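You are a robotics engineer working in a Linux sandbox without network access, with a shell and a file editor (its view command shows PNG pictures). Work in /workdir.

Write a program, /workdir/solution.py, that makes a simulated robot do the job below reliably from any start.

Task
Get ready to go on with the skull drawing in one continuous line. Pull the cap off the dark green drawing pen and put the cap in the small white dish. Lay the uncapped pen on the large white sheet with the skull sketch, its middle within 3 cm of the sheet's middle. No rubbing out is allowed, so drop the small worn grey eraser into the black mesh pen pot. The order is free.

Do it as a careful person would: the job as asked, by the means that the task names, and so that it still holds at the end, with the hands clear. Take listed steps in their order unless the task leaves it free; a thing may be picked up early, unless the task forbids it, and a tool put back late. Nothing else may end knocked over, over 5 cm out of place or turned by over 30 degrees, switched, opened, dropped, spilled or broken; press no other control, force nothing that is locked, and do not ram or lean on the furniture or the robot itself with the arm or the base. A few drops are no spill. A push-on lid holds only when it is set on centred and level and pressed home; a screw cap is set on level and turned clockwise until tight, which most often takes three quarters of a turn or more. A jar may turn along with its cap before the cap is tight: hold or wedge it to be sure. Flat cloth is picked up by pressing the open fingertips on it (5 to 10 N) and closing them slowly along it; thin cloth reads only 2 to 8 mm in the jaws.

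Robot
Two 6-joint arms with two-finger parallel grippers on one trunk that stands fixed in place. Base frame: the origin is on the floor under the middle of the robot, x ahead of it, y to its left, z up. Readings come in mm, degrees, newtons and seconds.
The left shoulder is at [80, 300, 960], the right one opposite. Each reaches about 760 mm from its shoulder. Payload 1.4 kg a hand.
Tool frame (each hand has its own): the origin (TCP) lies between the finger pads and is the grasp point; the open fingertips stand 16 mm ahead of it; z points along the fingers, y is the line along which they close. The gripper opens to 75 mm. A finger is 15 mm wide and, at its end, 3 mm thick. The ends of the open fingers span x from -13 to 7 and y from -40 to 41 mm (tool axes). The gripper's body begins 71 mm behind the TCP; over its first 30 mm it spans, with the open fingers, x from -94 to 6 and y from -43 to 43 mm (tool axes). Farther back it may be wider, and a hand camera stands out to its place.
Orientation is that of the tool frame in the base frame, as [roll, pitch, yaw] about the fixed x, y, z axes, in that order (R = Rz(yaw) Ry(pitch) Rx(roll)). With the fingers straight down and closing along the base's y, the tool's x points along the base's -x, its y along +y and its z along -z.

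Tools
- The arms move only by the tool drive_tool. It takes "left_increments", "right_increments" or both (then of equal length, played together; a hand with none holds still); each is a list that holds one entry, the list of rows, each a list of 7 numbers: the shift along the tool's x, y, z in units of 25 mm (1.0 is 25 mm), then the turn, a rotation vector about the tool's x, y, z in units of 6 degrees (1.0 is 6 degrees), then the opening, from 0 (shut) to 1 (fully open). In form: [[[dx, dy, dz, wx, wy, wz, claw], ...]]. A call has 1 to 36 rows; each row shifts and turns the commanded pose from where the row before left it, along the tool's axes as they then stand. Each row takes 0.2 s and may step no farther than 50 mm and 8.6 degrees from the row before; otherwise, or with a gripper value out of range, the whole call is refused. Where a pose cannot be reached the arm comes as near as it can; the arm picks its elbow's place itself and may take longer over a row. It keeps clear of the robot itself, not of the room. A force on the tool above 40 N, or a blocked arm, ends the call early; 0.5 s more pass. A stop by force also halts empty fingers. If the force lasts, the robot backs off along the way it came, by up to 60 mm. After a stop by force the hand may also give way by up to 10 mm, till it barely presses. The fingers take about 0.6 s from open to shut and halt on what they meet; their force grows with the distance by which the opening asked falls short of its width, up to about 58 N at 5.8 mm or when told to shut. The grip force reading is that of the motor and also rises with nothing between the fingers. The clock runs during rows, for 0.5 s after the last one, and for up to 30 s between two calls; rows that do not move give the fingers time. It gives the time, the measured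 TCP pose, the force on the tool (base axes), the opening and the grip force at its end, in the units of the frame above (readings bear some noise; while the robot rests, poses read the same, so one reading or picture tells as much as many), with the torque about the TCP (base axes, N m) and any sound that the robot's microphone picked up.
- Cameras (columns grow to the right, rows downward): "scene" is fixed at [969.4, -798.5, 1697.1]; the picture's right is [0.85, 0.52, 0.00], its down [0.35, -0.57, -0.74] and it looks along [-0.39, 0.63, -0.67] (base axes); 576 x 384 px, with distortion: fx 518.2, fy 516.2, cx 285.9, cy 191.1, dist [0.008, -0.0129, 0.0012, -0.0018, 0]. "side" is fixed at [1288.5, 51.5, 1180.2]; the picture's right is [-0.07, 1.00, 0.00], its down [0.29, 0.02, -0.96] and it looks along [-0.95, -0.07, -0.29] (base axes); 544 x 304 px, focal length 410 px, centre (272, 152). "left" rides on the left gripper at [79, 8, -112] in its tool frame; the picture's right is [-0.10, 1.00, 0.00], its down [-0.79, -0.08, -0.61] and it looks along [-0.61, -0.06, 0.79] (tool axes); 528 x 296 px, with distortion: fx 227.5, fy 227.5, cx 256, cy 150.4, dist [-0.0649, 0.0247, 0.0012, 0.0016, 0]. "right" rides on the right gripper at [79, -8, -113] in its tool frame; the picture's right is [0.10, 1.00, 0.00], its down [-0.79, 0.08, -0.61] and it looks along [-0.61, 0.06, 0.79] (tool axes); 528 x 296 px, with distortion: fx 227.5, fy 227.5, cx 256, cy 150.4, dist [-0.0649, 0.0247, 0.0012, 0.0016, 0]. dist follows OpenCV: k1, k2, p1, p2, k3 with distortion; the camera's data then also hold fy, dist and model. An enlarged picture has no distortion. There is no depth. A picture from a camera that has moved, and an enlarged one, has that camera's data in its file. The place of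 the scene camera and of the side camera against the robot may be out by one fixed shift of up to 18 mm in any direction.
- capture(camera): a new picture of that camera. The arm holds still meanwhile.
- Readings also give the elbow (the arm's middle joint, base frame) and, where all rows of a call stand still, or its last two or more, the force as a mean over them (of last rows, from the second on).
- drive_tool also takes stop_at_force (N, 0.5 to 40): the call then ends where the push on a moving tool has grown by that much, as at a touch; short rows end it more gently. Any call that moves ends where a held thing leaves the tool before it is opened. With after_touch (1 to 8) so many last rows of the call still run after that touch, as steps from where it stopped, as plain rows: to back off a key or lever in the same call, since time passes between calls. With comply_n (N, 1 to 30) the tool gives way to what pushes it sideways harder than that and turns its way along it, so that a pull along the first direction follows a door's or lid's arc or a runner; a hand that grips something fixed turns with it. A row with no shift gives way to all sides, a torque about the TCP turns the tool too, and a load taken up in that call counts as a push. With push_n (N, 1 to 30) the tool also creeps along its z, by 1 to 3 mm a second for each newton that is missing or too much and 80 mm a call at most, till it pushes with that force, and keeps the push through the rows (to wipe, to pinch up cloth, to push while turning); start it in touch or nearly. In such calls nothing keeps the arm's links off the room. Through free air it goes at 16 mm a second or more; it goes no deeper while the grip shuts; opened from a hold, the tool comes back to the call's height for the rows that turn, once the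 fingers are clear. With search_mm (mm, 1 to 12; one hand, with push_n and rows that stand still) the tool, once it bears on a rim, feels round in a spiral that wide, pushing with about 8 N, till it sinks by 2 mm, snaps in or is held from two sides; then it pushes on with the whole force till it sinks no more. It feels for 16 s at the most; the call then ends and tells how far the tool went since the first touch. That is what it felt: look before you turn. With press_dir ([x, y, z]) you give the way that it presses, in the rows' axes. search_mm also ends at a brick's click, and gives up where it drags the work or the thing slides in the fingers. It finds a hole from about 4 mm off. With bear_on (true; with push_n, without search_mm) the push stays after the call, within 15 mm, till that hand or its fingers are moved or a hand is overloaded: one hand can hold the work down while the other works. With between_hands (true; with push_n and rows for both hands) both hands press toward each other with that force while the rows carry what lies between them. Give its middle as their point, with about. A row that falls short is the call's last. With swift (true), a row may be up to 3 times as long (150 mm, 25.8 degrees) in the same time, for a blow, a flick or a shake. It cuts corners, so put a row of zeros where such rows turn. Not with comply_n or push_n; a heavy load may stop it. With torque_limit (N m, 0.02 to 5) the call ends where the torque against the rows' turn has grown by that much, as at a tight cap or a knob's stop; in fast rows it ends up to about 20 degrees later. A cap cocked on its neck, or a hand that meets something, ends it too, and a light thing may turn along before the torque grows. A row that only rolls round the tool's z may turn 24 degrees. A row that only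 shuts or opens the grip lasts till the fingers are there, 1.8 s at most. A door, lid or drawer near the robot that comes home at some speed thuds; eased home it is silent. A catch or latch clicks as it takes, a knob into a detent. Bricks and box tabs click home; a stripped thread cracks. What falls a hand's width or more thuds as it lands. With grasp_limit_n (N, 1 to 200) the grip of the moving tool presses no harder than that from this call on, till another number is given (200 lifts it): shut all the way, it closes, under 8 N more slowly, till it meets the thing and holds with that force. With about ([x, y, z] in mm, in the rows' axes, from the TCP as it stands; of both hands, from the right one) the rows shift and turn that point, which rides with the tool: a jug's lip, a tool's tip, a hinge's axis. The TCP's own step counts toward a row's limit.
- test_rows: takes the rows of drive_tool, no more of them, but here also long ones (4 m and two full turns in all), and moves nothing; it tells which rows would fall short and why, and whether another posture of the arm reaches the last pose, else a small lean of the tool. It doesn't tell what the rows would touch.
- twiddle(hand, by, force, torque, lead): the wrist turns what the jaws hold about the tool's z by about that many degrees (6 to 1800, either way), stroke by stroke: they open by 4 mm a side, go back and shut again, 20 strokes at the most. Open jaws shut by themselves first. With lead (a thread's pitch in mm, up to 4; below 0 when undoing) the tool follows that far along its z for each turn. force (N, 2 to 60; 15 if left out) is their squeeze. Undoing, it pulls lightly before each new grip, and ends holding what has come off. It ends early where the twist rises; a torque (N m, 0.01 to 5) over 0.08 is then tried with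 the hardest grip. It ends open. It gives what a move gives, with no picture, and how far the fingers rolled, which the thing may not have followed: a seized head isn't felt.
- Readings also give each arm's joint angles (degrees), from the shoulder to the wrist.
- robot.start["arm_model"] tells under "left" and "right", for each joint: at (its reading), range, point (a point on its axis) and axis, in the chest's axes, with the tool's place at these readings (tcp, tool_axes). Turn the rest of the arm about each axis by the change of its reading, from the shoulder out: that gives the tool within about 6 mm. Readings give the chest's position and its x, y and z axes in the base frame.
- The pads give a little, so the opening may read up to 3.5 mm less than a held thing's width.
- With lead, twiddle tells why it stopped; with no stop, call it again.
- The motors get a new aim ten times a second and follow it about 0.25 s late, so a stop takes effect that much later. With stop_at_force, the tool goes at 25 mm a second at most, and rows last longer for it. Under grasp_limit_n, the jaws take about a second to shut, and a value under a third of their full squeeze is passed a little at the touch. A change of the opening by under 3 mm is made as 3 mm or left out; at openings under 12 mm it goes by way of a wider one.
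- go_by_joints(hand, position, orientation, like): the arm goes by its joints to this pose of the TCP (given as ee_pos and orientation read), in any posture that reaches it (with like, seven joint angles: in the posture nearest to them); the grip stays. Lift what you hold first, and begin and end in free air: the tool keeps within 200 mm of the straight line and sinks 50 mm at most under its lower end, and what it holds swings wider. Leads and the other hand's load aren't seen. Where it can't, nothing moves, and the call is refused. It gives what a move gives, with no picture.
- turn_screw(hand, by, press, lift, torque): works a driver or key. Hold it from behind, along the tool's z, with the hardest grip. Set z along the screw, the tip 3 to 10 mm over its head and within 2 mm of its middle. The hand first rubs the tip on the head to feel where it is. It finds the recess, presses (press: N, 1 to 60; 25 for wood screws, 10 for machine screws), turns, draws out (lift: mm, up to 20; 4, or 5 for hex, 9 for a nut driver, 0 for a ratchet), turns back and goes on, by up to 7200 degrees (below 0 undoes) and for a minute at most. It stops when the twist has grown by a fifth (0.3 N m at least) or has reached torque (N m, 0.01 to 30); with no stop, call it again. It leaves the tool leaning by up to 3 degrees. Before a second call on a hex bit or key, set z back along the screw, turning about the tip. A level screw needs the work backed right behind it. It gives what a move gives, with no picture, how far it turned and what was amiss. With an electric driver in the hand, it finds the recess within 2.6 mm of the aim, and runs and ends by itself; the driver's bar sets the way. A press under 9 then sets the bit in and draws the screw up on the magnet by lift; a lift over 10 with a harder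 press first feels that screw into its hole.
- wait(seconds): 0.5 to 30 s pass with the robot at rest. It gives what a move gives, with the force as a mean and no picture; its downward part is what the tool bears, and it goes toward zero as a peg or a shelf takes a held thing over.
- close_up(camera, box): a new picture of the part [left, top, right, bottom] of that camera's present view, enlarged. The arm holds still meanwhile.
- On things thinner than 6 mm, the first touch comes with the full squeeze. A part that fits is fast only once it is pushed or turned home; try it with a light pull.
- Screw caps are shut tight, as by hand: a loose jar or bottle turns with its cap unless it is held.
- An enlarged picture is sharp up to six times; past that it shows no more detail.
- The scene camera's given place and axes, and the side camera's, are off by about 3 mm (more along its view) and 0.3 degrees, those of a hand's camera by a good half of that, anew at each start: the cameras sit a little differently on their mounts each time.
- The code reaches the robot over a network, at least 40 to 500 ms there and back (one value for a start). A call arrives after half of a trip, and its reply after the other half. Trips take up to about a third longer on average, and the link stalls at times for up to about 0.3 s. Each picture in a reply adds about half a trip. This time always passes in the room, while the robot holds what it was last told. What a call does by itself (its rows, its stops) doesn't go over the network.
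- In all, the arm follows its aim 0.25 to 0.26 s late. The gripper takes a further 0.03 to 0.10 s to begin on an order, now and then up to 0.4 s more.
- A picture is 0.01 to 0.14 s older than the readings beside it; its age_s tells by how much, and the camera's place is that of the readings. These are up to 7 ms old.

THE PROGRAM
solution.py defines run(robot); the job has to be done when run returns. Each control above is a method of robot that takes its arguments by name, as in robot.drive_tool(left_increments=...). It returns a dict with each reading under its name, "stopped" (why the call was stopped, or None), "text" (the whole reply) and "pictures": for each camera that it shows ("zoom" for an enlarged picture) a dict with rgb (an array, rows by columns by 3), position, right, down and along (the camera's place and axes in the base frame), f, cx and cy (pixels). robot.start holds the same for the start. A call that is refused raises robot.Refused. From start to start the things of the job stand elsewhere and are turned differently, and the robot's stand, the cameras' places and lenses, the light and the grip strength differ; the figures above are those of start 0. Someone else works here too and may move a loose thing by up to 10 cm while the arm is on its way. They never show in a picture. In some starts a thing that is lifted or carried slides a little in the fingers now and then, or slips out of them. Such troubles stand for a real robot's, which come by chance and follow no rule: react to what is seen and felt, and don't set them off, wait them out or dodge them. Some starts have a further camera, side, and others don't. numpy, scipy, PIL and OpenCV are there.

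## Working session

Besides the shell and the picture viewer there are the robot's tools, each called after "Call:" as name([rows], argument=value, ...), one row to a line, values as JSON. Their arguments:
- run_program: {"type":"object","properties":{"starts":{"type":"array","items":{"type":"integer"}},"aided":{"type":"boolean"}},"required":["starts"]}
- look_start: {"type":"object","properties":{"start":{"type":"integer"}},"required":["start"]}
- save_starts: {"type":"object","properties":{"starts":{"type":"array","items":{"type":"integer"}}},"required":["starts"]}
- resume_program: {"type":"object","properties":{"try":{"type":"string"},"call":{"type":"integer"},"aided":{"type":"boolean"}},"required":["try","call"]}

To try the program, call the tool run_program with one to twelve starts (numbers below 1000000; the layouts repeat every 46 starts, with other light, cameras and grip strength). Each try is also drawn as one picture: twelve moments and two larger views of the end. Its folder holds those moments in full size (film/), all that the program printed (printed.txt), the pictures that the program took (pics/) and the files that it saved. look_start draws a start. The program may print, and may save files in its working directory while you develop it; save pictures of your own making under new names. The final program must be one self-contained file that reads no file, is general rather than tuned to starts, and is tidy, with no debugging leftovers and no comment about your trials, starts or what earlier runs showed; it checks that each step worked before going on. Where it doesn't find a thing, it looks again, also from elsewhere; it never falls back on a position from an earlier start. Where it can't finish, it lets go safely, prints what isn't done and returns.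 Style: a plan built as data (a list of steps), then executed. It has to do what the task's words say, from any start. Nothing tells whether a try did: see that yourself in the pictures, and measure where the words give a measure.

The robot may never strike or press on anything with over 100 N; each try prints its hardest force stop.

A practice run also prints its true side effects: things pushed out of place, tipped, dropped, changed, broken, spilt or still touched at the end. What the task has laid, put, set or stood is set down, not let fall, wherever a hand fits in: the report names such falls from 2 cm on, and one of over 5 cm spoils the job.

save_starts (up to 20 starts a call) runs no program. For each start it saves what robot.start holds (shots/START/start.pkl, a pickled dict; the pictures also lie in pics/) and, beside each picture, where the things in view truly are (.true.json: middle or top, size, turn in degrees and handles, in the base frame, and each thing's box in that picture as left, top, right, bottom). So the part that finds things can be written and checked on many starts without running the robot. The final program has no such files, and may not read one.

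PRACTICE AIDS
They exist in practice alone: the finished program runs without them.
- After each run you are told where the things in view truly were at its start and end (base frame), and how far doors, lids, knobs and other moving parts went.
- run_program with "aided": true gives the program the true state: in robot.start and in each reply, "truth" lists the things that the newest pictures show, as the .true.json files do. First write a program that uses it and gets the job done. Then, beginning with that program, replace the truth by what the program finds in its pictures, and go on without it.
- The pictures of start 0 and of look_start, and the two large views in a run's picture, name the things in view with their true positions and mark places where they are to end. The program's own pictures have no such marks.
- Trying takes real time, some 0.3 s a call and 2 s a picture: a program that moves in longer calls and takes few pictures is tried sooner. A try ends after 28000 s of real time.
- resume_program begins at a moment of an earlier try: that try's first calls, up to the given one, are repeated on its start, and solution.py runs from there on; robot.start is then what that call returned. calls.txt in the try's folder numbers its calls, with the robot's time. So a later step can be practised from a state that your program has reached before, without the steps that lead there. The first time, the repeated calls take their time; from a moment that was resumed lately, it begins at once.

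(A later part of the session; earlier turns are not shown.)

```bash
cd /workdir && ls && wc -l src/*.py && cat src/a_geometry.py src/b_vision.py
```

```text
__pycache__
dev
pics
runs
shots
solution.py
src
start0
  172 src/a_geometry.py
  345 src/b_vision.py
  207 src/c_arms.py
  337 src/d_hands.py
  390 src/e_job.py
 1451 total
"""Uncap the drawing pen, lay it on the sketch, put its cap in the dish, drop the eraser in the pot.

The scene camera finds the things and maps the grain of the desk. Each picture from a hand is
matched to that map, which tells where the hand truly is. Grasps and routes are chosen with a
model of the arms. PLAN, at the end of the file, lists the steps and the check that goes with each.

Lengths are in mm, angles in degrees, places in the robot's base frame.
"""

import collections
import contextlib
import copy
import itertools
from dataclasses import dataclass
from typing import Callable

import cv2
import numpy as np
from scipy.spatial import cKDTree
from scipy.spatial.transform import Rotation

DESK = 750.0
REGION = np.array([[110.0, -560.0], [960.0, 620.0]])
UP = np.array([0.0, 0.0, 1.0])


class Trouble(Exception):
    """Something did not go as planned, and the step has to be taken up afresh."""


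# ---------------------------------------------------------------------------- geometry

def ramp(value, zero, one):
    return np.clip((value - zero) / (one - zero), 0.0, 1.0)


def wrap(angle):
    return (np.asarray(angle) + 180.0) % 360.0 - 180.0


def length(vector):
    return np.linalg.norm(vector, axis=-1)


def direction(yaw):
    angle = np.radians(yaw)
    return np.stack([np.cos(angle), np.sin(angle), np.zeros_like(angle)], -1)


def turn(axis, angle):
    """Matrices that turn by the given angle or angles about one unit axis."""
    cross = np.cross(np.eye(3), axis)
    angle = np.radians(angle)[..., None, None]
    return np.eye(3) + np.sin(angle) * cross + (1 - np.cos(angle)) * (cross @ cross)


def turned(matrix, vector):
    return np.einsum("...ij,...j->...i", matrix, vector)


def inverse(matrix):
    return np.swapaxes(matrix, -1, -2)


def angle_about(axis, start, end):
    sine = np.cross(start, end) @ axis
    cosine = np.sum(start * end, -1) - (start @ axis) * (end @ axis)
    return np.degrees(np.arctan2(sine, cosine))


def rotation_vector(matrix):
    return np.degrees(Rotation.from_matrix(matrix).as_rotvec())


def tool_axes(heading, lean):
    """Fingers tipped from straight down toward the heading; the jaws close level, across it."""
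    return turn(UP, heading) @ turn([0.0, 1.0, 0.0], 180.0 - np.asarray(lean))


def combinations(*choices):
    return np.array(list(itertools.product(*choices)), float).T


def ring(radius, count=16):
    return radius * direction(np.arange(count) * 360.0 / count)


def disc(radius):
    return np.vstack([ring(r, round(4 * r)) for r in np.arange(1.0, radius, 1.5)])


def block(low, high, spacing=20.0):
    """Points on the faces of a box."""
    ticks = [np.linspace(a, b, int(abs(b - a) / spacing) + 2) for a, b in zip(low, high)]
    points = combinations(*ticks).T
    return points[np.any((points == low) | (points == high), axis=1)]


def sausage(start, end, radius):
    """Points round a link."""
    ball = combinations(*[(-1, 0, 1)] * 3).T
    ball = ball[length(ball) > 1.2]
    ball = radius * ball / length(ball)[:, None]
    return np.vstack([ball + at for at in np.linspace(start, end, int(length(end - start) / 50) + 2)])


def placed(points, spot, height=DESK):
    """Points of a thing's own frame, with the thing at spot = (x, y, yaw)."""
    return points @ turn(UP, spot[2]).T + [spot[0], spot[1], height]


# ---------------------------------------------------------------------------- the things

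@dataclass
class Shape:
    parts: list           # convex point sets that make up the outline, standing on z = 0
    colour: str           # the View's map in which it stands out
    middle: float         # height of its middle
    margin: float         # width of the band round it that must be of another colour
    wall: tuple = None    # a segment and its thickness, swept round the thing's axis
    lying: bool = False   # its axis is its own x, which runs from the nib to the cap
    match: float = 0.5    # how well a sighting must match
    seen: float = 0.6     # how much of it must be in sight where it is not expected

    @property
    def points(self):
        return np.vstack(self.parts)

    def gap(self, points, spot):
        """Distance from each point to the thing's surface."""
        x, y, z = np.moveaxis((points - [spot[0], spot[1], DESK]) @ turn(UP, spot[2]), -1, 0)
        a, b = (x, np.hypot(y, z - self.middle)) if self.lying else (np.hypot(x, y), z)
        (a0, b0), (a1, b1), thickness = self.wall
        da, db = a1 - a0, b1 - b0
        share = np.clip(((a - a0) * da + (b - b0) * db) / (da * da + db * db), 0, 1)
        return np.hypot(a - a0 - share * da, b - b0 - share * db) - thickness


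def upright(*profile):
    return np.vstack([ring(radius) + height * UP for height, radius in profile])


def lying(*profile):
    return np.vstack([ring(radius, 10)[:, [2, 0, 1]] + [x, 0, 6.3] for x, radius in profile])


def rim(radius, height):
    inner, outer = ring(radius - 3.5), ring(radius + 0.5)
    return [np.array([edge[i - k] + z * UP for edge in (inner, outer) for k in (0, 1)
                      for z in (height - 4, height)]) for i in range(len(inner))]


POT_HEIGHT = 98.0
SHEET_SIZE = np.array([416.0, 297.0])
ERASER_FACE = np.array([[-8.3, 8.9], [10.3, 8.9], [14.2, 5.0], [13.8, 0.0], [3.0, -10.5], [-8.3, -10.5]])
NIB = lying((-65, 0.8), (-58, 2.3), (-45, 4.3), (-32, 5.0))
BARREL = lying((-31, 5.8), (37, 5.8))
SHAPES = {
    "capped pen": Shape([NIB, BARREL, lying((37, 6.6), (80.5, 6.4))],
                        "green", 6.3, 5, ((-62, 0), (75, 0), 6.5), True),
    "pen": Shape([NIB, BARREL, lying((37, 5.0), (64.5, 5.0))], "green", 6.0, 5, ((-62, 0), (60, 0), 6), True),
    "cap": Shape([lying((-22, 6.6), (22, 6.4))], "green", 6.5, 5, ((-16, 0), (16, 0), 7), True),
    "eraser": Shape([upright((6, 12.0), (8.5, 12.0))], "bright", 4.3, 7,
                    ((0, 4), (10, 4), 5), match=0.65, seen=0.85),
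    "dish": Shape([upright((0, 24), (12, 36), (26, 44.5), (29, 44.5))], "pale", 15, 13,
                  ((23, 2), (43, 27), 2.5), match=0.6, seen=0.85),
    "pot": Shape([upright((0, 39.5), (6, 39.5))] + rim(39.5, POT_HEIGHT), "dark", 49, 7,
                 ((38.5, 0), (38.5, POT_HEIGHT - 2), 2), match=0.45, seen=0.85),
    "sheet": Shape([block([*-SHEET_SIZE / 2, 1], [*SHEET_SIZE / 2, 2], 500)], "pale", 1, 22, match=0.75, seen=0.4),
}


# ---------------------------------------------------------------------------- pictures

def colour_maps(warmth, redness, green):
    """How well each pixel suits each kind of thing, from 0 to 1.

    Warmth (red over blue) and redness (red over green) are logarithms, and 0 for white. They are set
    against the wood nearby, since a sheen can take half of its colour away.
    """
    wood = np.float32((warmth > 0.3) & (redness > 0.16) & (green > 3.3))

    def widely(image):
        small = cv2.resize(image, None, fx=1 / 8, fy=1 / 8, interpolation=cv2.INTER_AREA)
        return cv2.resize(cv2.GaussianBlur(small, (0, 0), 3), image.shape[::-1])

    def on_wood(channel, usual):
        usual = np.median(channel[wood > 0]) if wood.mean() > 0.02 else usual
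        return (widely(channel * wood) + 0.05 * usual) / (widely(wood) + 0.05)

    plain = 1 - warmth / on_wood(warmth, 0.7)
    grey = ramp(1 - redness / on_wood(redness, 0.31), 0.33, 0.6)
    light = green - on_wood(green, np.median(green) - 0.9)
    greenness = 0.43 * warmth - redness
    inky = np.maximum(ramp(light, 0.45, 0.05), ramp(greenness, 0.06, 0.12))
    maps = {
        "wood": (plain < 0.38) & (plain > -0.7) & (light > -1.1),
        "pale": grey * ramp(light, -1.0, -0.5),
        "bright": grey * ramp(light, -0.05, 0.3),
        "dark": ramp(plain, 0.25, 0.6) * ramp(light, 0.45, 0.1),
        "green": np.maximum(ramp(plain, 0.3, 0.65) * inky, ramp(light, -0.95, -1.3)),
        "greenness": greenness * ramp(plain, 0.25, 0.55) * ramp(light, 0.7, 0.4),
    }
    return {name: np.float32(value) for name, value in maps.items()}


class View:
    """One picture, freed of distortion, with its camera. An enlarged one needs to be told the camera's white."""

    def __init__(self, picture, white=None):
        self.position = np.array(picture["position"], float)
        axes = np.array([picture["right"], picture["down"], picture["along"]], float).T
        self.axes = Rotation.from_matrix(axes).as_matrix()
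        self.focal = np.array([picture["f"], picture.get("fy") or picture["f"]])
        self.centre = np.array([picture["cx"], picture["cy"]]) - 0.5
        rgb = np.asarray(picture["rgb"], np.float32)
        self.size = rgb.shape[1::-1]
        self.clear = np.ones(rgb.shape[:2], np.float32)
        if picture.get("dist") is not None:
            lens = np.diag([*self.focal, 1.0])
            lens[:2, 2] = self.centre
            maps = cv2.initUndistortRectifyMap(lens, np.array(picture["dist"], float), None, lens,
                                               self.size, cv2.CV_32FC1)
            rgb = np.clip(cv2.remap(rgb, *maps, cv2.INTER_CUBIC, borderMode=cv2.BORDER_REPLICATE), 0, 255)
            self.clear = cv2.remap(self.clear, *maps, cv2.INTER_NEAREST)
        self.tone = np.log(rgb @ np.float32([0.5, 1, 1]) + 10)
        red, green, blue = np.moveaxis(np.log(cv2.GaussianBlur(rgb, (0, 0), 0.7) + 4), -1, 0)
        hues = np.dstack([red - blue, red - green])
        self.white = np.percentile(hues[green > np.percentile(green, 15)], 8, axis=0) if white is None else white
        self.maps = colour_maps(*np.moveaxis(np.float32(hues - self.white), -1, 0), green)

    def moved(self, position, axes):
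        view = copy.copy(self)
        view.position, view.axes = position, axes
        return view

    def pixels(self, points):
        local = (points - self.position) @ self.axes
        depth = local[..., 2]
        return self.centre + self.focal * local[..., :2] / np.maximum(depth, 1.0)[..., None], depth

    def rays(self, pixels):
        flat = (pixels - self.centre) / self.focal
        return np.concatenate([flat, np.ones_like(flat[..., :1])], -1)

    def hit(self, rays, height=DESK):
        rays = rays @ self.axes.T
        return self.position + rays * (height - self.position[2]) / np.minimum(rays[..., 2:], -1e-3)

    def footprint(self, points):
        """How many mm of the desk one pixel covers at these points, the long way."""
        away = points - self.position
        return (away @ self.axes[:, 2]) / self.focal[0] * length(away) / np.maximum(-away[..., 2], 1.0)

    def hide(self, parts, margin):
        """Mark what lies behind these convex point sets as not seen."""
        for part in parts:
            pixels, depth = self.pixels(part)
            if np.sum(depth > 20) > 2:
                hull = cv2.convexHull(np.int32(np.clip(pixels[depth > 20], -5000, 5000)))
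                width = 2 * margin * self.focal[0] / np.median(depth[depth > 20])
                cv2.fillConvexPoly(self.clear, hull, 0)
                cv2.polylines(self.clear, [hull], True, 0, max(1, round(width)))

    def without(self, parts, margin):
        view = copy.copy(self)
        view.clear = self.clear.copy()
        view.hide(parts, margin)
        return view

    def sample(self, image, points):
        return cv2.remap(image, np.float32(self.pixels(points)[0]), None, cv2.INTER_LINEAR)

    def mean(self, colour, points):
        """Mean of a colour map at those of the points that are in sight."""
        values, clear = (self.sample(image, points[None]) for image in (self.maps[colour], self.clear))
        return np.sum(values * clear) / max(clear.sum(), 1)

    def from_above(self, images, low, high, step, height=DESK, coarsest=9.0):
        """The images laid out on a level plane (rows along y), and where they are seen."""
        x, y = np.meshgrid(np.arange(low[0], high[0], step), np.arange(low[1], high[1], step))
        points = np.dstack([x, y, np.full_like(x, height)])
        pixels, depth = self.pixels(points)
        pixels = np.float32(pixels)
        seen = cv2.remap(self.clear, pixels, None, cv2.INTER_NEAREST)
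        seen *= (depth > 20) & (self.footprint(points) < coarsest)
        return [cv2.remap(image, pixels, None, cv2.INTER_LINEAR) for image in images], seen

    def grain(self, low, high):
        """The wood's grain seen from above at 1 mm a pixel, and where there is any."""
        bare = cv2.erode(self.maps["wood"], np.ones((5, 5)))
        (tone, bare), seen = self.from_above([self.tone, bare], low, high, 1.0, coarsest=5.0)
        mask = np.float32(bare > 0.9) * seen

        def smooth(image, sigma):
            return cv2.GaussianBlur(image * mask, (0, 0), sigma) / (cv2.GaussianBlur(mask, (0, 0), sigma) + 1e-3)

        tone = tone - smooth(tone, 5.0)
        detail = smooth(tone, 1.2)
        return np.clip(detail / np.sqrt(smooth(detail * detail, 10.0) + 2e-5), -2, 2) * mask, mask


# ---------------------------------------------------------------------------- finding things

NUDGE = 140.0             # how far from its last spot a thing is still taken for the same


@dataclass
class Sighting:
    spot: np.ndarray      # x, y, yaw
    match: float          # colour inside the outline less colour round it; 1 at best
    seen: float           # share of the outline that is in sight
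    view: View


def fit_outline(view, name, spot):
    """Move the thing's outline from spot to where it suits the picture best."""
    shape = SHAPES[name]
    points, splits = shape.points, np.cumsum([len(part) for part in shape.parts])[:-1]
    pixels, depth = view.pixels(placed(points, spot))
    low, high = pixels.min(0), pixels.max(0)
    if depth.min() < 25 or np.any(high < 0) or np.any(low > view.size):
        return Sighting(spot, 0.0, 0.0, view)
    per_mm = view.focal[0] / depth.mean()
    border = (2 * shape.margin + 12) * per_mm
    zoom = min(230 / (np.max(high - low) + 2 * border), 1.6 / per_mm)
    low = low - border
    size = np.int32((high + border - low) * zoom) + 1
    crop = np.c_[zoom * np.eye(2), -zoom * low]
    clear = cv2.warpAffine(view.clear, crop, size).ravel() > 0.5
    colour = cv2.warpAffine(view.maps[shape.colour], crop, size).ravel()
    band = max(2, round(2 * shape.margin * per_mm * zoom))

    def rate(at):
        corners = np.int32((view.pixels(placed(points, at))[0] - low) * zoom * 16)
        hulls = [cv2.convexHull(part) for part in np.split(corners, splits)]
        label = np.zeros(size[::-1], np.uint8)
        cv2.polylines(label, hulls, True, 1, band, cv2.LINE_8, 4)
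        for hull in hulls:
            cv2.fillConvexPoly(label, hull, 2, cv2.LINE_8, 4)
        around, inside = label.ravel() == 1, label.ravel() == 2
        seen = [np.sum(zone & clear) / max(zone.sum(), 1) for zone in (inside, around)]
        if min(seen) < 0.2:
            return Sighting(at, 0.0, 0.0, view)
        return Sighting(at, colour[inside & clear].mean() - colour[around & clear].mean(), np.mean(seen), view)

    best = rate(np.array(spot, float))
    if not best.seen:
        return best
    radius = length(points[:, :2]).max()
    for step in shape.margin * np.array([1.2, 0.6, 0.3, 0.15, 0.07]):
        ahead = direction(best.spot[2])
        moves = [ahead, np.cross(UP, ahead)]
        if shape.lying or name == "sheet":
            moves.append(np.degrees(UP / radius))
        for _ in range(5):
            before = best
            for move, sign in itertools.product(moves, (1, -1)):
                best = max(best, rate(best.spot + sign * step * move), key=lambda s: s.match)
            if best is before:
                break
    return best


def round_seeds(view, colour, radius, height, count=3):
    """Places where a disc of this colour stands out from what is round it."""
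    step = min(4.0, radius / 6)
    (image,), seen = view.from_above([view.maps[colour]], *REGION, step, DESK + height)
    ticks = np.arange(-1.7 * radius // step, 1.7 * radius // step + 2) * step
    apart = np.hypot(*np.meshgrid(ticks, ticks)) / radius
    core, band = apart < 0.9, (apart > 1.2) & (apart < 1.7)
    score = cv2.filter2D((image - 0.5) * seen, -1, np.float32(core / core.sum() - band / band.sum()))
    seeds = []
    for _ in range(count):
        _, value, _, at = cv2.minMaxLoc(score)
        if value > 0.25:
            seeds.append(np.r_[REGION[0] + step * np.array(at), 0.0])
        cv2.circle(score, at, round(1.5 * radius / step), 0, -1)
    return seeds


def rod_seeds(view, name):
    """Ways to lay the pen or its cap over each green streak."""
    sigma = np.clip(view.focal[0] / (view.position[2] - DESK), 0.6, 2.0)
    greenness = cv2.GaussianBlur(view.maps["greenness"] * view.clear, (0, 0), sigma)
    (image,), seen = view.from_above([greenness], *REGION, 1.5, DESK + 6)
    mask = cv2.morphologyEx(np.uint8(image * seen > 0.055), cv2.MORPH_CLOSE, np.ones((5, 5)))
    count, labels, stats, _ = cv2.connectedComponentsWithStats(mask)
    ends = SHAPES[name].points[:, 0].min(), SHAPES[name].points[:, 0].max()
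    seeds = []
    for label in sorted(range(1, count), key=lambda k: -stats[k, cv2.CC_STAT_AREA])[:5]:
        points = REGION[0] + 1.5 * np.argwhere(labels == label)[:, ::-1]
        if len(points) < 50:
            continue
        middle = points.mean(0)
        axes = np.linalg.svd(points - middle, full_matrices=False)[2]
        along, across = axes @ (points - middle).T
        if across.std() > 8 or not 0.3 < np.ptp(along) / (ends[1] - ends[0]) < 2.2:
            continue
        for sign in (1,) if name == "cap" else (1, -1):
            yaw = np.degrees(np.arctan2(*(sign * axes[0])[::-1]))
            shifts = [(sign * along).min() - ends[0], (sign * along).max() - ends[1]]
            for shift in shifts if np.ptp(shifts) > 25 else [np.mean(shifts)]:
                seeds.append(np.r_[middle + shift * sign * axes[0], yaw])
    return seeds


def sheet_seeds(view):
    """Ways to lay the sheet into the corners of the largest white patch."""
    (image,), seen = view.from_above([view.maps["bright"]], *REGION, 4.0)
    mask = cv2.morphologyEx(np.uint8(image * seen > 0.5), cv2.MORPH_OPEN, np.ones((7, 7)))
    outlines = cv2.findContours(mask, cv2.RETR_EXTERNAL, cv2.CHAIN_APPROX_SIMPLE)[0]
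    if not outlines:
        return []
    outline = cv2.approxPolyDP(max(outlines, key=cv2.contourArea), 3, True)
    corners = np.c_[REGION[0] + 4.0 * outline[:, 0], np.zeros(len(outline))]
    seeds = []
    for start, end in zip(corners, np.roll(corners, -1, 0)):
        if length(end - start) < 150:
            continue
        along = (end - start) / length(end - start)
        inward = np.cross(UP, along) * np.sign(np.cross(along, corners.mean(0) - start)[2])
        yaw = np.degrees(np.arctan2(along[1], along[0]))
        for (side, depth), extra in ((SHEET_SIZE, 0), (SHEET_SIZE[::-1], 90)):
            for middle in (start + along * side / 2, end - along * side / 2):
                seed = middle + inward * depth / 2 + (yaw + extra) * UP
                if all(length(seed[:2] - other[:2]) > 25 for other in seeds):
                    seeds.append(seed)
    return seeds


def seeds_for(view, name):
    if SHAPES[name].lying:
        return rod_seeds(view, name)
    if name == "sheet":
        return sheet_seeds(view)
    return round_seeds(view, *{"eraser": ("bright", 12, 7), "dish": ("bright", 43, 24), "pot": ("dark", 39, 4)}[name])


def convincing(name, sighting, expected):
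    """Whether a sighting is the thing; less will do at the very spot where it is expected."""
    view, spot, shape = sighting.view, sighting.spot, SHAPES[name]
    if sighting.seen < 0.4 or sighting.match < min(shape.match, 0.5 if expected else 1):
        return False
    if shape.lying:
        (first, _), (last, _), _ = shape.wall
        back = combinations(np.linspace(max(first, -30), last, 12), (-2, 0, 2), [shape.middle + 3]).T
        return view.mean("greenness", placed(back, spot)) > 0.045
    if name == "eraser":
        return (view.mean("bright", placed(ring(5) + 8 * UP, spot)) > 0.6
                and (expected or view.mean("wood", placed(ring(30), spot)) > 0.45))
    return True


def eraser_yaw(sighting, yaws):
    """Which of the yaws suits the edge of the eraser's top face best."""
    view, middle = sighting.view, sighting.spot[:2]
    (tone, bright), _ = view.from_above([view.tone, view.maps["bright"]], middle - 24, middle + 24, 0.5, DESK + 8.5)
    face = np.float32(bright * ramp(np.abs(tone - np.median(tone[40:56, 40:56])), 0.2, 0.04))

    def rate(yaw):
        corners = np.int32(np.round(2 * ERASER_FACE @ turn(UP, yaw)[:2, :2].T)) + 36
        pattern = cv2.fillConvexPoly(np.zeros((73, 73), np.float32), corners, 1)
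        return cv2.matchTemplate(face, pattern, cv2.TM_CCOEFF_NORMED).max()

    return max(yaws, key=rate)


def find_in(view, name, last=None, within=None):
    """The best sighting of a thing in one picture, or None; with within, only one so close to its last spot."""
    def near(spot, reach=within or NUDGE):
        return (last is not None and length(spot[:2] - last[:2]) < reach
                and not (within and name.endswith("pen") and abs(wrap(spot[2] - last[2])) > 90))

    def good(sighting):
        return (convincing(name, sighting, name == "eraser" and near(sighting.spot, 15))
                and (near(sighting.spot) or not within and sighting.seen > SHAPES[name].seen))

    sightings = [] if last is None else [fit_outline(view, name, last)]
    if not (sightings and sightings[0].match > 0.75 and good(sightings[0])):
        sightings += [fit_outline(view, name, seed) for seed in seeds_for(view, name) if near(seed) or not within]
    best = max(filter(good, sightings), key=lambda s: s.match + 0.3 * s.seen, default=None)
    if best and name == "eraser":
        best.spot[2] = eraser_yaw(best, last[2] + np.arange(-24, 25, 3) if within else np.arange(0, 360, 4))
    return best


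def shows_place(view, name, spot):
    """Whether the view would show the thing well if it were at spot."""
    away = view.position - [*spot[:2], DESK]
    return away[2] > 0.4 * length(away) and fit_outline(view, name, spot).seen > 0.7


def shows_gone(view, name, spot):
    """Whether the view shows the place well, and nothing there that is like the thing."""
    nearest = fit_outline(view, name, spot)
    return shows_place(view, name, spot) and (nearest.match < 0.3 or length(nearest.spot[:2] - spot[:2]) > 25)


def rod_length(sighting):
    """How many mm the dark green runs on, unbroken, along a pen's axis."""
    view, reach = sighting.view, 130
    strip = combinations(range(-reach, reach + 1), (-2, -1, 0, 1, 2), [6.3]).T
    green = view.sample(view.maps["green"], placed(strip, sighting.spot).reshape(-1, 5, 3)).max(1) > 0.5
    gaps = np.flatnonzero(np.convolve(green, np.ones(5), "same") == 0)
    return gaps[gaps >= reach].min(initial=2 * reach) - gaps[gaps <= reach].max(initial=0) - 5


def shows_eraser(pot):
    """Whether something light lies on the pot's dark floor."""
    return pot.view.mean("bright", placed(disc(35) + 8 * UP, pot.spot)) > 0.012


def shows_cap(dish):
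    """Whether something dark green shows through the dish's rim."""
    opening = placed(disc(38) + 28 * UP, dish.spot)
    return dish.view.mean("green", opening) > 0.07 and dish.view.mean("greenness", opening) > 0.005
```

```bash
cd /workdir && cat src/c_arms.py src/d_hands.py
```

```text
# ---------------------------------------------------------------------------- a model of the arms

FULL_OPENING = 75.0
NIP = np.array([0.0, 0.0, 11.0])
TIPS = np.array([[-6.5, 0.0, 16.0], [6.5, 0.0, 16.0]])
FINGER = {"depth": (-71, -55, -34, -16, 0, 16), "back": (-94, -94, -58, -40, -23, -6.5),
          "thickness": (29, 29, 19, 12, 7, 3)}
BODY = [block((-94, -43, -101), (6.5, 43, -71)), block((-94, -30, -200), (-15, 30, -101))]
CAMERA = block((69, -18, -123), (90, 18, -101))
CROSSBAR = np.array([[-150.0, -435.0, 795.0], [165.0, 435.0, 880.0]])


def fingers(opening):
    """Both fingers, cut into convex slices, in the tool's frame."""
    cuts = []
    for depth in np.linspace(-71, 16, 11):
        back, thickness = (np.interp(depth, FINGER["depth"], FINGER[key]) for key in ("back", "thickness"))
        cuts.append(combinations(np.linspace(back, 6.5, 5), (opening / 2, opening / 2 + thickness), [depth]).T)
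    return [np.vstack(pair) * [1, side, 1] for pair in zip(cuts, cuts[1:]) for side in (1, -1)]


def carried(points, position, axes):
    """Points of the tool's frame, with the tool at one or many poses."""
    return position[..., None, :] + points @ inverse(axes)


def holding_pose(way, floor):
    """The tool's pose at a thing, with the fingertips at the height floor.

    A way is the thing's spot (x, y, yaw) and a grip: the hand's heading against the thing's yaw,
    its lean, and the place along the thing where the jaws close. Many ways stand in columns.
    """
    x, y, yaw, facing, lean, along = way
    axes = tool_axes(yaw + facing, lean)
    position = np.stack([x, y, 0 * x], -1) + np.asarray(along)[..., None] * direction(yaw) - axes @ NIP
    position[..., 2] = floor - (axes[..., 2, :] @ TIPS.T).min(-1)
    return position, axes


class Linkage:
    """One arm's six joints: a swing, three parallel hinges, a tilt and a roll."""

    def __init__(self, model, chest):
        used = np.flatnonzero(length(np.array(model["axis"])) > 0.5)
        self.rest, self.limits, axes = (np.array(model[key], float)[used] for key in ("at", "range", "axis"))
        self.axes = axes / length(axes)[:, None]
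        self.points = np.array(model["point"])[used] + chest
        self.tcp = np.array(model["tcp"]) + chest
        self.tool = Rotation.from_matrix(np.array(model["tool_axes"]).T).as_matrix()
        self.wrist = self.points[4] + self.axes[4] * ((self.points[5] - self.points[4]) @ self.axes[4])
        self.upper, self.fore = np.diff(self.points[1:4], axis=0)
        self.bend = angle_about(self.axes[1], self.upper, self.fore)
        self.limits[2, 0] = self.rest[2] - self.bend + 18.0

    def chain(self, joints):
        """Where each joint and the tool are, and the tool's axes."""
        matrix, places = np.eye(3), [self.points[0]]
        links = np.diff([*self.points, self.tcp], axis=0)
        for axis, link, angle in zip(self.axes, links, np.moveaxis(joints - self.rest, -1, 0)):
            matrix = matrix @ turn(axis, angle)
            places.append(places[-1] + matrix @ link)
        return places, matrix @ self.tool

    def pose(self, joints):
        places, axes = self.chain(joints)
        return places[-1], axes

    def joints(self, position, axes):
        """The angles for one or many poses; the elbow comes out straight where the arm is too short."""
        swing_axis, hinge, _, _, tilt_axis, roll_axis = self.axes
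        base, shoulder, _, knuckle = self.points[:4]
        whole = axes @ self.tool.T
        wrist = position + whole @ (self.wrist - self.tcp)
        swing = angle_about(swing_axis, self.wrist - base, wrist - base)
        back = turn(swing_axis, -swing)
        whole, wrist = back @ whole, turned(back, wrist - base) + base
        pointing = whole @ roll_axis
        tilt = np.degrees(np.arcsin(np.clip(pointing @ hinge, -1, 1)) - np.arcsin(roll_axis @ hinge))
        tilt = tilt * np.sign(np.cross(tilt_axis, roll_axis) @ hinge)
        pitch = angle_about(hinge, turn(tilt_axis, tilt) @ roll_axis, pointing)
        left_over = inverse(turn(hinge, pitch) @ turn(tilt_axis, tilt)) @ whole
        roll = angle_about(roll_axis, tilt_axis, left_over @ tilt_axis)
        reach = wrist + turn(hinge, pitch) @ (knuckle - self.wrist) - shoulder
        upper, fore = length(self.upper), length(self.fore)
        cosine = np.clip((length(reach) ** 2 - upper ** 2 - fore ** 2) / (2 * upper * fore), -1, 1)
        bend = np.degrees(np.arccos(cosine)) - self.bend
        lift = angle_about(hinge, self.upper + turn(hinge, bend) @ self.fore, reach)
        return self.rest + np.stack([swing, lift, bend, pitch - lift - bend, tilt, roll], -1)

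    def within_limits(self, position, axes):
        return np.clip(self.joints(position, axes), self.limits[:, 0] + 4, self.limits[:, 1] - 4)

    def strain(self, joints):
        """A cost that grows as joints near their ends, and is infinite at them."""
        room = np.minimum(joints - self.limits[:, 0], self.limits[:, 1] - joints)
        return np.where(room.min(-1) > 6, np.sum(ramp(room, 36, 6) ** 2, -1) * 4, np.inf)

    def between(self, start, end, stride):
        """Postures from start (left out) to end, one for each row of a call."""
        position, axes = self.pose(np.linspace(start, end, 21))
        pace = max(length(np.diff(position, axis=0)).max() / stride,
                   length(rotation_vector(inverse(axes[:-1]) @ axes[1:])).max() / 6.5)
        return np.linspace(start, end, int(20 * pace) + 2)[1:]


# ---------------------------------------------------------------------------- where the hands truly are

class Calibration:
    """A Kalman filter for the scene camera's shift (3 numbers) and each arm's joint errors (6).

    The map of the grain stays as the scene camera drew it; to_map and from_map allow for the shift.
    """

    def __init__(self, eye):
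        self.eye = np.array(eye, float)
        self.state = np.zeros(15)
        self.spread = np.diag([9.0] * 3 + [1.8] * 12) ** 2
        self.postures = {}
        self.grain = self.bare = None

    def draw_map(self, views):
        total = weight = 1e-6
        for view in views:
            grain, mask = view.moved(self.eye, view.axes).grain(*REGION)
            share = np.float32(view.focal[0] / 500) ** 3
            total, weight = total + share * grain, weight + share * mask
        self.grain, self.bare = total / weight, weight > 0.01

    def scale(self, state):
        return 1 + state[2] / (self.eye[2] - DESK)

    def from_map(self, xy, state):
        return self.eye[:2] + state[:2] + (xy - self.eye[:2]) * self.scale(state)

    def to_map(self, xy, state):
        return self.eye[:2] + (xy - self.eye[:2] - state[:2]) / self.scale(state)

    @staticmethod
    def corrected(view, hand, joints, state):
        """A hand's view, moved from where the joint readings put it to where the state puts it."""
        (read, read_axes), (true, true_axes) = map(hand.linkage.pose, (joints, joints + state[hand.slot]))
        change = true_axes @ read_axes.T
        return view.moved(true + change @ (view.position - read), change @ view.axes)

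    def matches(self, view, state, half, search):
        """Rays to patches of grain in a view, and where the map has the same patches."""
        view = view.moved(np.r_[self.to_map(view.position[:2], state),
                                DESK + (view.position[2] - DESK) / self.scale(state)], view.axes)
        ahead = view.position[:2] + 200 * view.axes[:2, 2]
        low, high = np.clip(np.round([ahead - 320, ahead + 320]), *REGION)
        grain, mask = view.grain(low, high)
        wide = half + search
        known = np.pad(self.grain, wide)
        points, found = [], []
        for y, x in itertools.product(*(range(half, size - half, half) for size in grain.shape)):
            patch = np.s_[y - half:y + half, x - half:x + half]
            left, top = np.int32(low - REGION[0]) + (x, y)
            if mask[patch].mean() < 0.8 or not self.bare[top, left]:
                continue
            score = cv2.matchTemplate(known[top:top + 2 * wide, left:left + 2 * wide], grain[patch], cv2.TM_CCORR)
            _, best, _, (i, j) = cv2.minMaxLoc(score)
            if 0 < i < 2 * search and 0 < j < 2 * search:
                before, after = score[[j, j - 1], [i - 1, i]], score[[j, j + 1], [i + 1, i]]
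                points.append(np.r_[low + (x, y), DESK])
                found.append(low + (x + i, y + j) - search + (after - before) / (4 * best - 2 * (before + after) + 1e-6))
        points = np.reshape(points, (-1, 3))
        return view.rays(view.pixels(points)[0]), np.reshape(found, (-1, 2)), np.maximum(view.footprint(points) / 2, 1)

    def update(self, view, hand, joints):
        """Learn from a hand's picture taken at these joint readings; False where its grain isn't known."""
        spread = self.spread.copy()
        travel = np.abs(joints - self.postures.get(hand.name, joints)).max()
        spread[hand.slot, hand.slot] += np.eye(6) * np.interp(travel, (0, 40), (0.1, 0.4)) ** 2
        prior, state = np.linalg.inv(spread), self.state
        chance = np.random.default_rng(0)
        for half, search, tolerance in ((20, 45, 4.0), (20, 15, 3.0), (14, 6, 2.0)):
            rays, found, blur = self.matches(self.corrected(view, hand, joints, state), state, half, search)
            if len(rays) < 8:
                return False

            def misses(at):
                seen = self.corrected(view, hand, joints, at).hit(rays)[:, :2]
                return (seen - self.from_map(found, at)) / blur[:, None]

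            def solve(chosen, noise):
                rows = slopes[chosen].reshape(-1, 15) / noise
                weight = prior + rows.T @ rows
                pull = prior @ (self.state - state) - rows.T @ miss[chosen].ravel() / noise
                return np.linalg.solve(weight, pull), weight

            def merit(step):
                change = state + step - self.state
                return np.sum(length(miss + slopes @ step) < tolerance) - 0.1 * change @ prior @ change

            miss = misses(state)
            slopes = np.stack([(misses(state + 0.01 * unit) - miss) / 0.01 for unit in np.eye(15)], -1)
            step = max((solve(chance.choice(len(rays), 3, replace=False), 1.0)[0] for _ in range(300)), key=merit)
            for _ in range(2):
                agree = length(miss + slopes @ step) < tolerance
                step, weight = solve(agree, max(1.0, 0.2 * np.sqrt(agree.sum())))
            state = state + step
        if agree.sum() < max(12, 0.4 * len(rays)):
            return False
        self.state, self.spread, self.postures[hand.name] = state, np.linalg.inv(weight), joints
        return True


# ---------------------------------------------------------------------------- moving a hand

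HOVER = 40.0
RELEASE = 12.0
LIFT_OFF = ((0, 6), (0, 20), (0, HOVER))


@dataclass
class Load:
    name: str
    grip: np.ndarray      # facing, lean, along
    width: float          # what the jaws read when they took it

    @property
    def points(self):
        position, axes = holding_pose(np.r_[0.0, 0.0, 0.0, self.grip], 0.0)
        return (SHAPES[self.name].points[::2] - position) @ axes


class Hand:
    """One arm. Poses and joint angles are the true ones, as far as the calibration knows them."""

    def __init__(self, desk, name, slot):
        self.desk, self.name, self.slot = desk, name, slot
        self.linkage = Linkage(desk.reading["arm_model"][name], desk.reading["chest position"])
        self.side = np.sign(self.linkage.points[0][1])
        self.rest = np.array([300.0, 480.0 * self.side, DESK + 200])
        self.opening = FULL_OPENING
        self.aim = self.read_joints
        self.load = None

    @property
    def other(self):
        return next(hand for hand in self.desk.hands if hand is not self)

    @property
    def width(self):
        return self.desk.reading[f"{self.name}_gripper_width"]

    @property
    def read_joints(self):
        position, orientation = (self.desk.reading[f"{self.name}_{key}"] for key in ("ee_pos", "orientation"))
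        axes = Rotation.from_euler("xyz", orientation, degrees=True).as_matrix()
        return self.linkage.joints(np.array(position), axes)

    @property
    def joints(self):
        return self.read_joints + self.desk.calibration.state[self.slot]

    @property
    def pose(self):
        return self.linkage.pose(self.joints)

    @property
    def lag(self):
        """From where the TCP is to where it is told to be."""
        return self.linkage.pose(self.aim)[0] - self.linkage.pose(self.read_joints)[0]

    @property
    def parked(self):
        return length(self.pose[0] - self.rest) < 50

    def parts(self):
        """The hand and its arm as convex point sets in the base frame."""
        places, axes = self.linkage.chain(self.joints)
        links = [sausage(start, end, 45) for start, end in zip(places[1:5], places[2:6])]
        return [carried(part, places[-1], axes) for part in [*fingers(self.width), *BODY, CAMERA]] + links

    def room(self, position, axes, opening, ignore, load=None):
        """At each pose, the hand's distance from the things and the robot, and its height over the desk."""
        shape = [np.unique(np.vstack(fingers(opening)), axis=0), *BODY, CAMERA] + ([load.points] if load else [])
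        points = carried(np.vstack(shape), position, axes)
        gaps = [length(points - np.clip(points, *CROSSBAR))]
        gaps += [SHAPES[name].gap(points, spot) for name, spot in self.desk.spots.items()
                 if SHAPES[name].wall and name not in ignore]
        if self.other.name not in ignore:
            gaps.append(cKDTree(np.vstack(self.other.parts())).query(points, distance_upper_bound=60)[0])
        return np.min(gaps, (0, -1)), points[..., 2].min(-1) - DESK

    def strain(self, ways, floor):
        """The joints' cost of each way of standing at a thing, and of hovering over it."""
        position, axes = holding_pose(ways, floor)
        return sum(self.linkage.strain(self.linkage.joints(position + rise * UP, axes)) for rise in (0, HOVER))

    def detour(self, ways, floor):
        """A small cost for the distance that the joints have to go."""
        return length(self.linkage.joints(*holding_pose(ways, floor)) - self.joints) / 80

    def rate(self, ways, floor, opening, ignore, extra, load=None, sweep=LIFT_OFF):
        """The cost of each way. For the likeliest, the room counts at each (back, up) of the sweep."""
        rough = self.strain(ways, floor) + extra
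        best = np.argsort(rough)[:min(300, np.isfinite(rough).sum())]
        cost = np.full(len(rough), np.inf)
        if len(best):
            position, axes = holding_pose(ways[:, best], floor)
            ahead = direction(ways[2, best] + ways[3, best])
            room = np.min([self.room(position - back * ahead + up * UP, axes, opening, ignore, load)[0]
                           for back, up in sweep], 0)
            cost[best] = np.where(room > 2, rough[best] + 12 * ramp(room, 22, 2) ** 2, np.inf)
        return cost

    def rows(self, path, keep_lag):
        """Rows for a path of joint angles. The lag of the arm behind its aim is kept, or else let go."""
        lag = np.linspace(1, float(keep_lag), len(path) + 1)[:, None] * (self.aim - self.read_joints)
        aims = np.vstack([self.joints, path]) - self.desk.calibration.state[self.slot] + lag
        self.aim = aims[-1]
        position, axes = self.linkage.pose(aims)
        shifts = turned(inverse(axes[:-1]), np.diff(position, axis=0)) / 25
        turns = rotation_vector(inverse(axes[:-1]) @ axes[1:]) / 6
        return np.c_[shifts, turns, np.full(len(shifts), self.opening / FULL_OPENING)].tolist()

    def line(self, position, axes, count):
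        return np.linspace(self.joints, self.linkage.joints(position, axes), count + 1)[1:]

    def move(self, position, axes, keep_lag=True):
        path = self.linkage.between(self.joints, self.linkage.joints(position, axes), 12)
        self.desk.drive({self: path}, keep_lag)

    def settle(self, position, axes):
        """Make up for the friction that leaves the soft arm beside its aim; it may stay above it."""
        for _ in range(3):
            at, at_axes = self.pose
            if length((position - at)[:2]) < 2.5 and length(rotation_vector(at_axes.T @ axes)) < 1.5:
                return
            self.move(np.r_[position[:2], min(position[2], at[2])], axes)

    def rise(self, height):
        """Go straight up till the TCP is about this high over the desk."""
        position, axes = self.pose
        if position[2] < DESK + height - 8:
            self.move(np.r_[position[:2], DESK + height + 5], axes, keep_lag=False)

    def travel(self, position, axes):
        """Go to a pose by the lowest route that keeps clear of everything."""
        ends, routes = [self.pose, (position, axes)], []
        for level in (0, 75, 110, 145, 180, 220):
            raised = [(np.r_[at[:2], max(at[2], DESK + level)], at_axes) for at, at_axes in ends]
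            stops = [self.joints] + [self.linkage.within_limits(*pose) for pose in (*raised, ends[1])]
            path = np.vstack([stops[0]] + [self.linkage.between(start, end, 20 if self.load else 35)
                                           for start, end in zip(stops, stops[1:]) if length(end - start) > 0.1])
            routes.append((self.shortfall(path), path))
            if routes[-1][0] <= 0:
                break
        shortfall, path = min(routes, key=lambda route: route[0])
        if not np.isfinite(shortfall):
            raise Trouble(f"the {self.name} hand has no clear route")
        if len(path) > 1:
            self.desk.drive({self: path[1:]}, keep_lag=False)

    def shortfall(self, path):
        """By how much a path comes too close to anything; less room will do near ends that have little."""
        position, axes = self.linkage.pose(path)
        gone = np.r_[0, np.cumsum(length(np.diff(position[:, :2], axis=0)))]
        ignore = [self.load.name] if self.load else []
        worst = 0.0
        for room, wanted in zip(self.room(position, axes, self.width, ignore, self.load), (30, 24)):
            if room.min() < min(6, room[0] - 3, room[-1] - 3):
                return np.inf
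            needed = np.minimum(room[0] + gone / 6, room[-1] + (gone[-1] - gone) / 6) - 4
            worst = max(worst, np.max(np.minimum(needed, wanted) - room))
        return worst

    def sink(self, position, axes, touch=True):
        """Go the last bit straight down, in short steps, till the hand no longer follows."""
        self.settle(position + 14 * UP, axes)
        self.move(position - 2 * UP, axes)
        stalls = 0
        while touch:
            at, at_axes = self.pose
            self.move(at - 5 * UP, at_axes)
            stalled = at[2] - self.pose[0][2] < 1.8
            if stalled and at[2] < position[2] + 6:
                return
            stalls += stalled
            if stalls > 3 or self.pose[0][2] < position[2] - 12:
                raise Trouble(f"the {self.name} hand finds no surface where it should touch one")

    def set_jaws(self, opening, rows=1, **options):
        self.opening = min(opening, FULL_OPENING)
        widths = np.linspace(np.clip(self.width, 0, FULL_OPENING), self.opening, rows + 1)[1:]
        steps = [[0.0] * 6 + [float(width / FULL_OPENING)] for width in widths]
        self.desk.call("drive_tool", **{f"{self.name}_increments": [steps]}, **options)

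    def release(self):
        """Take the press off, then open slowly and no wider than need be."""
        self.load = None
        if self.lag[2] < -6:
            self.move(self.pose[0] - (self.lag[2] + 2) * UP, self.pose[1])
        self.set_jaws(self.width + RELEASE, rows=4)

    def park(self):
        """Stand off to the side, out of the scene camera's way; a hand with a load stays where it is."""
        if not (self.load or self.parked):
            self.rise(HOVER + 20)
            self.travel(self.rest, tool_axes(30 * self.side, 0))


# ---------------------------------------------------------------------------- looking

LOOKOUTS = ((330, 260, 0), (330, 60, -20), (450, 120, -20), (450, 300, 10), (260, 260, -70))


class Desk:
    """The robot at its desk: its readings, its pictures, and where it has seen the things."""

    def __init__(self, robot):
        self.robot = robot
        self.reading = dict(robot.start)
        self.camera = View(robot.start["pictures"]["scene"])
        self.calibration = Calibration(self.camera.position)
        self.hands = [Hand(self, "left", slice(3, 9)), Hand(self, "right", slice(9, 15))]
        self.spots = {}

    def call(self, control, **arguments):
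        try:
            reply = getattr(self.robot, control)(**arguments)
        except self.robot.Refused as refusal:
            raise Trouble(f"{control} was refused: {refusal}") from refusal
        self.reading.update(reply)
        return reply

    def drive(self, paths, keep_lag):
        """Play paths of joint angles, one for each hand that moves, and see that the loads are kept."""
        rows = {f"{hand.name}_increments": hand.rows(path, keep_lag) for hand, path in paths.items()}
        try:
            for first in range(0, max(map(len, rows.values())), 36):
                reply = self.call("drive_tool", **{key: [value[first:first + 36]] for key, value in rows.items()})
                lost = [hand for hand in self.hands if hand.load and hand.width < 0.6 * hand.load.width]
                for hand in lost:
                    hand.load = None
                if set(lost) & set(paths):
                    raise Trouble("it slipped out of the fingers")
                if reply["stopped"]:
                    raise Trouble(f"a move was stopped: {reply['stopped']}")
        except Trouble:
            for hand in paths:
                hand.aim = hand.read_joints
            raise

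    def scene_view(self, points=None):
        """A picture from the scene camera, enlarged to these points if any are given."""
        shift = self.calibration.state[:3]
        if points is None:
            view = View(self.call("capture", camera="scene")["pictures"]["scene"])
        else:
            pixels = self.camera.pixels(points - shift)[0]
            size = np.array(self.camera.size, float)
            half = size / 2 * np.clip(np.max(np.ptp(pixels, axis=0) / size), 1 / 6, 1)
            middle = np.clip((pixels.min(0) + pixels.max(0)) / 2, half, size - half)
            box = np.r_[middle - half, middle + half].tolist()
            view = View(self.call("close_up", camera="scene", box=box)["pictures"]["zoom"], self.camera.white)
        view.position += shift
        for hand in self.hands:
            view.hide(hand.parts(), 8)
        return view

    def close_view(self, name, spot):
        points = placed(SHAPES[name].points, spot)
        return self.scene_view(np.vstack([points + offset for offset in ring(55, 4)]))

    def tiles(self):
        """Four enlarged pictures that cover the desk."""
        middles = REGION.mean(0) + combinations((-165, 130), (-210, 190)).T
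        return [self.scene_view(block([*middle - 170, DESK], [*middle + 170, DESK], 500)) for middle in middles]

    def hand_view(self, hand):
        """A picture from a hand, which also brings the calibration up to date."""
        picture = self.call("capture", camera=hand.name)["pictures"][hand.name]
        return self.learn_from(View(picture), hand, hand.read_joints)

    def learn_from(self, view, hand, joints):
        calibration, before = self.calibration, self.calibration.state
        view.hide([carried(part, *hand.linkage.pose(joints)) for part in fingers(hand.width) + BODY], 2)
        calibration.corrected(view, hand, joints, before).hide(hand.other.parts(), 6)
        if calibration.update(view, hand, joints):
            for spot in self.spots.values():
                spot[:2] = calibration.from_map(calibration.to_map(spot[:2], before), calibration.state)
        return calibration.corrected(view, hand, joints, calibration.state)

    def search_views(self):
        """Ever more thorough looks at the desk."""
        yield self.scene_view()
        for hand in self.hands:
            hand.park()
        yield self.scene_view()
        yield from self.tiles()
        for hand in self.hands:
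            if not (hand.load or hand.other.load):
                for x, y, heading in LOOKOUTS:
                    hand.travel(np.array([x, y * hand.side, DESK + 170]), tool_axes(heading * hand.side, 0))
                    yield self.hand_view(hand)
                hand.park()

    def sight(self, name, view, last, within=None):
        """Like find_in, but what shows in or through the pot's mesh doesn't count."""
        if name != "pot" and "pot" in self.spots:
            view = view.without([placed(SHAPES["pot"].points, self.spots["pot"])], 2)
        return find_in(view, name, last, within)

    def find(self, name, views=()):
        """Look for a thing in the views given, then in more and more, and note where it is."""
        for view in itertools.chain(views, self.search_views()):
            sighting = self.sight(name, view, self.spots.get(name))
            if sighting and name != "sheet":
                closer = self.close_view(name, sighting.spot)
                if shows_place(closer, name, sighting.spot):
                    sighting = self.sight(name, closer, sighting.spot)
            if sighting:
                self.spots[name] = sighting.spot
                return sighting
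        self.spots.pop(name, None)
        raise Trouble(f"the {name} is nowhere to be seen")

    def follow(self, name, view, within):
        """Note where a thing is, if the view shows it at or near its last place."""
        sighting = self.sight(name, view, self.spots[name], within)
        if sighting:
            self.spots[name] = sighting.spot
        return sighting

    def watch(self, name, hand=None, widely=False):
        """Keep track of a thing, and widely of all the others too.

        An empty hand sees what it is about to take better than the scene camera does.
        """
        close = hand and self.hand_view(hand)
        seen = close and not hand.load and self.follow(name, close, 35)
        if seen and not widely:
            return
        scene = self.scene_view()
        seen = seen or self.follow(name, scene, NUDGE) or close and self.follow(name, close, 35)
        for other in sorted(self.spots.keys() - {name}) if widely else ():
            self.follow(other, scene, NUDGE)
        if not seen and any(view and shows_gone(view, name, self.spots[name]) for view in (close, scene)):
            raise Trouble(f"the {name} is no longer where it was")
```

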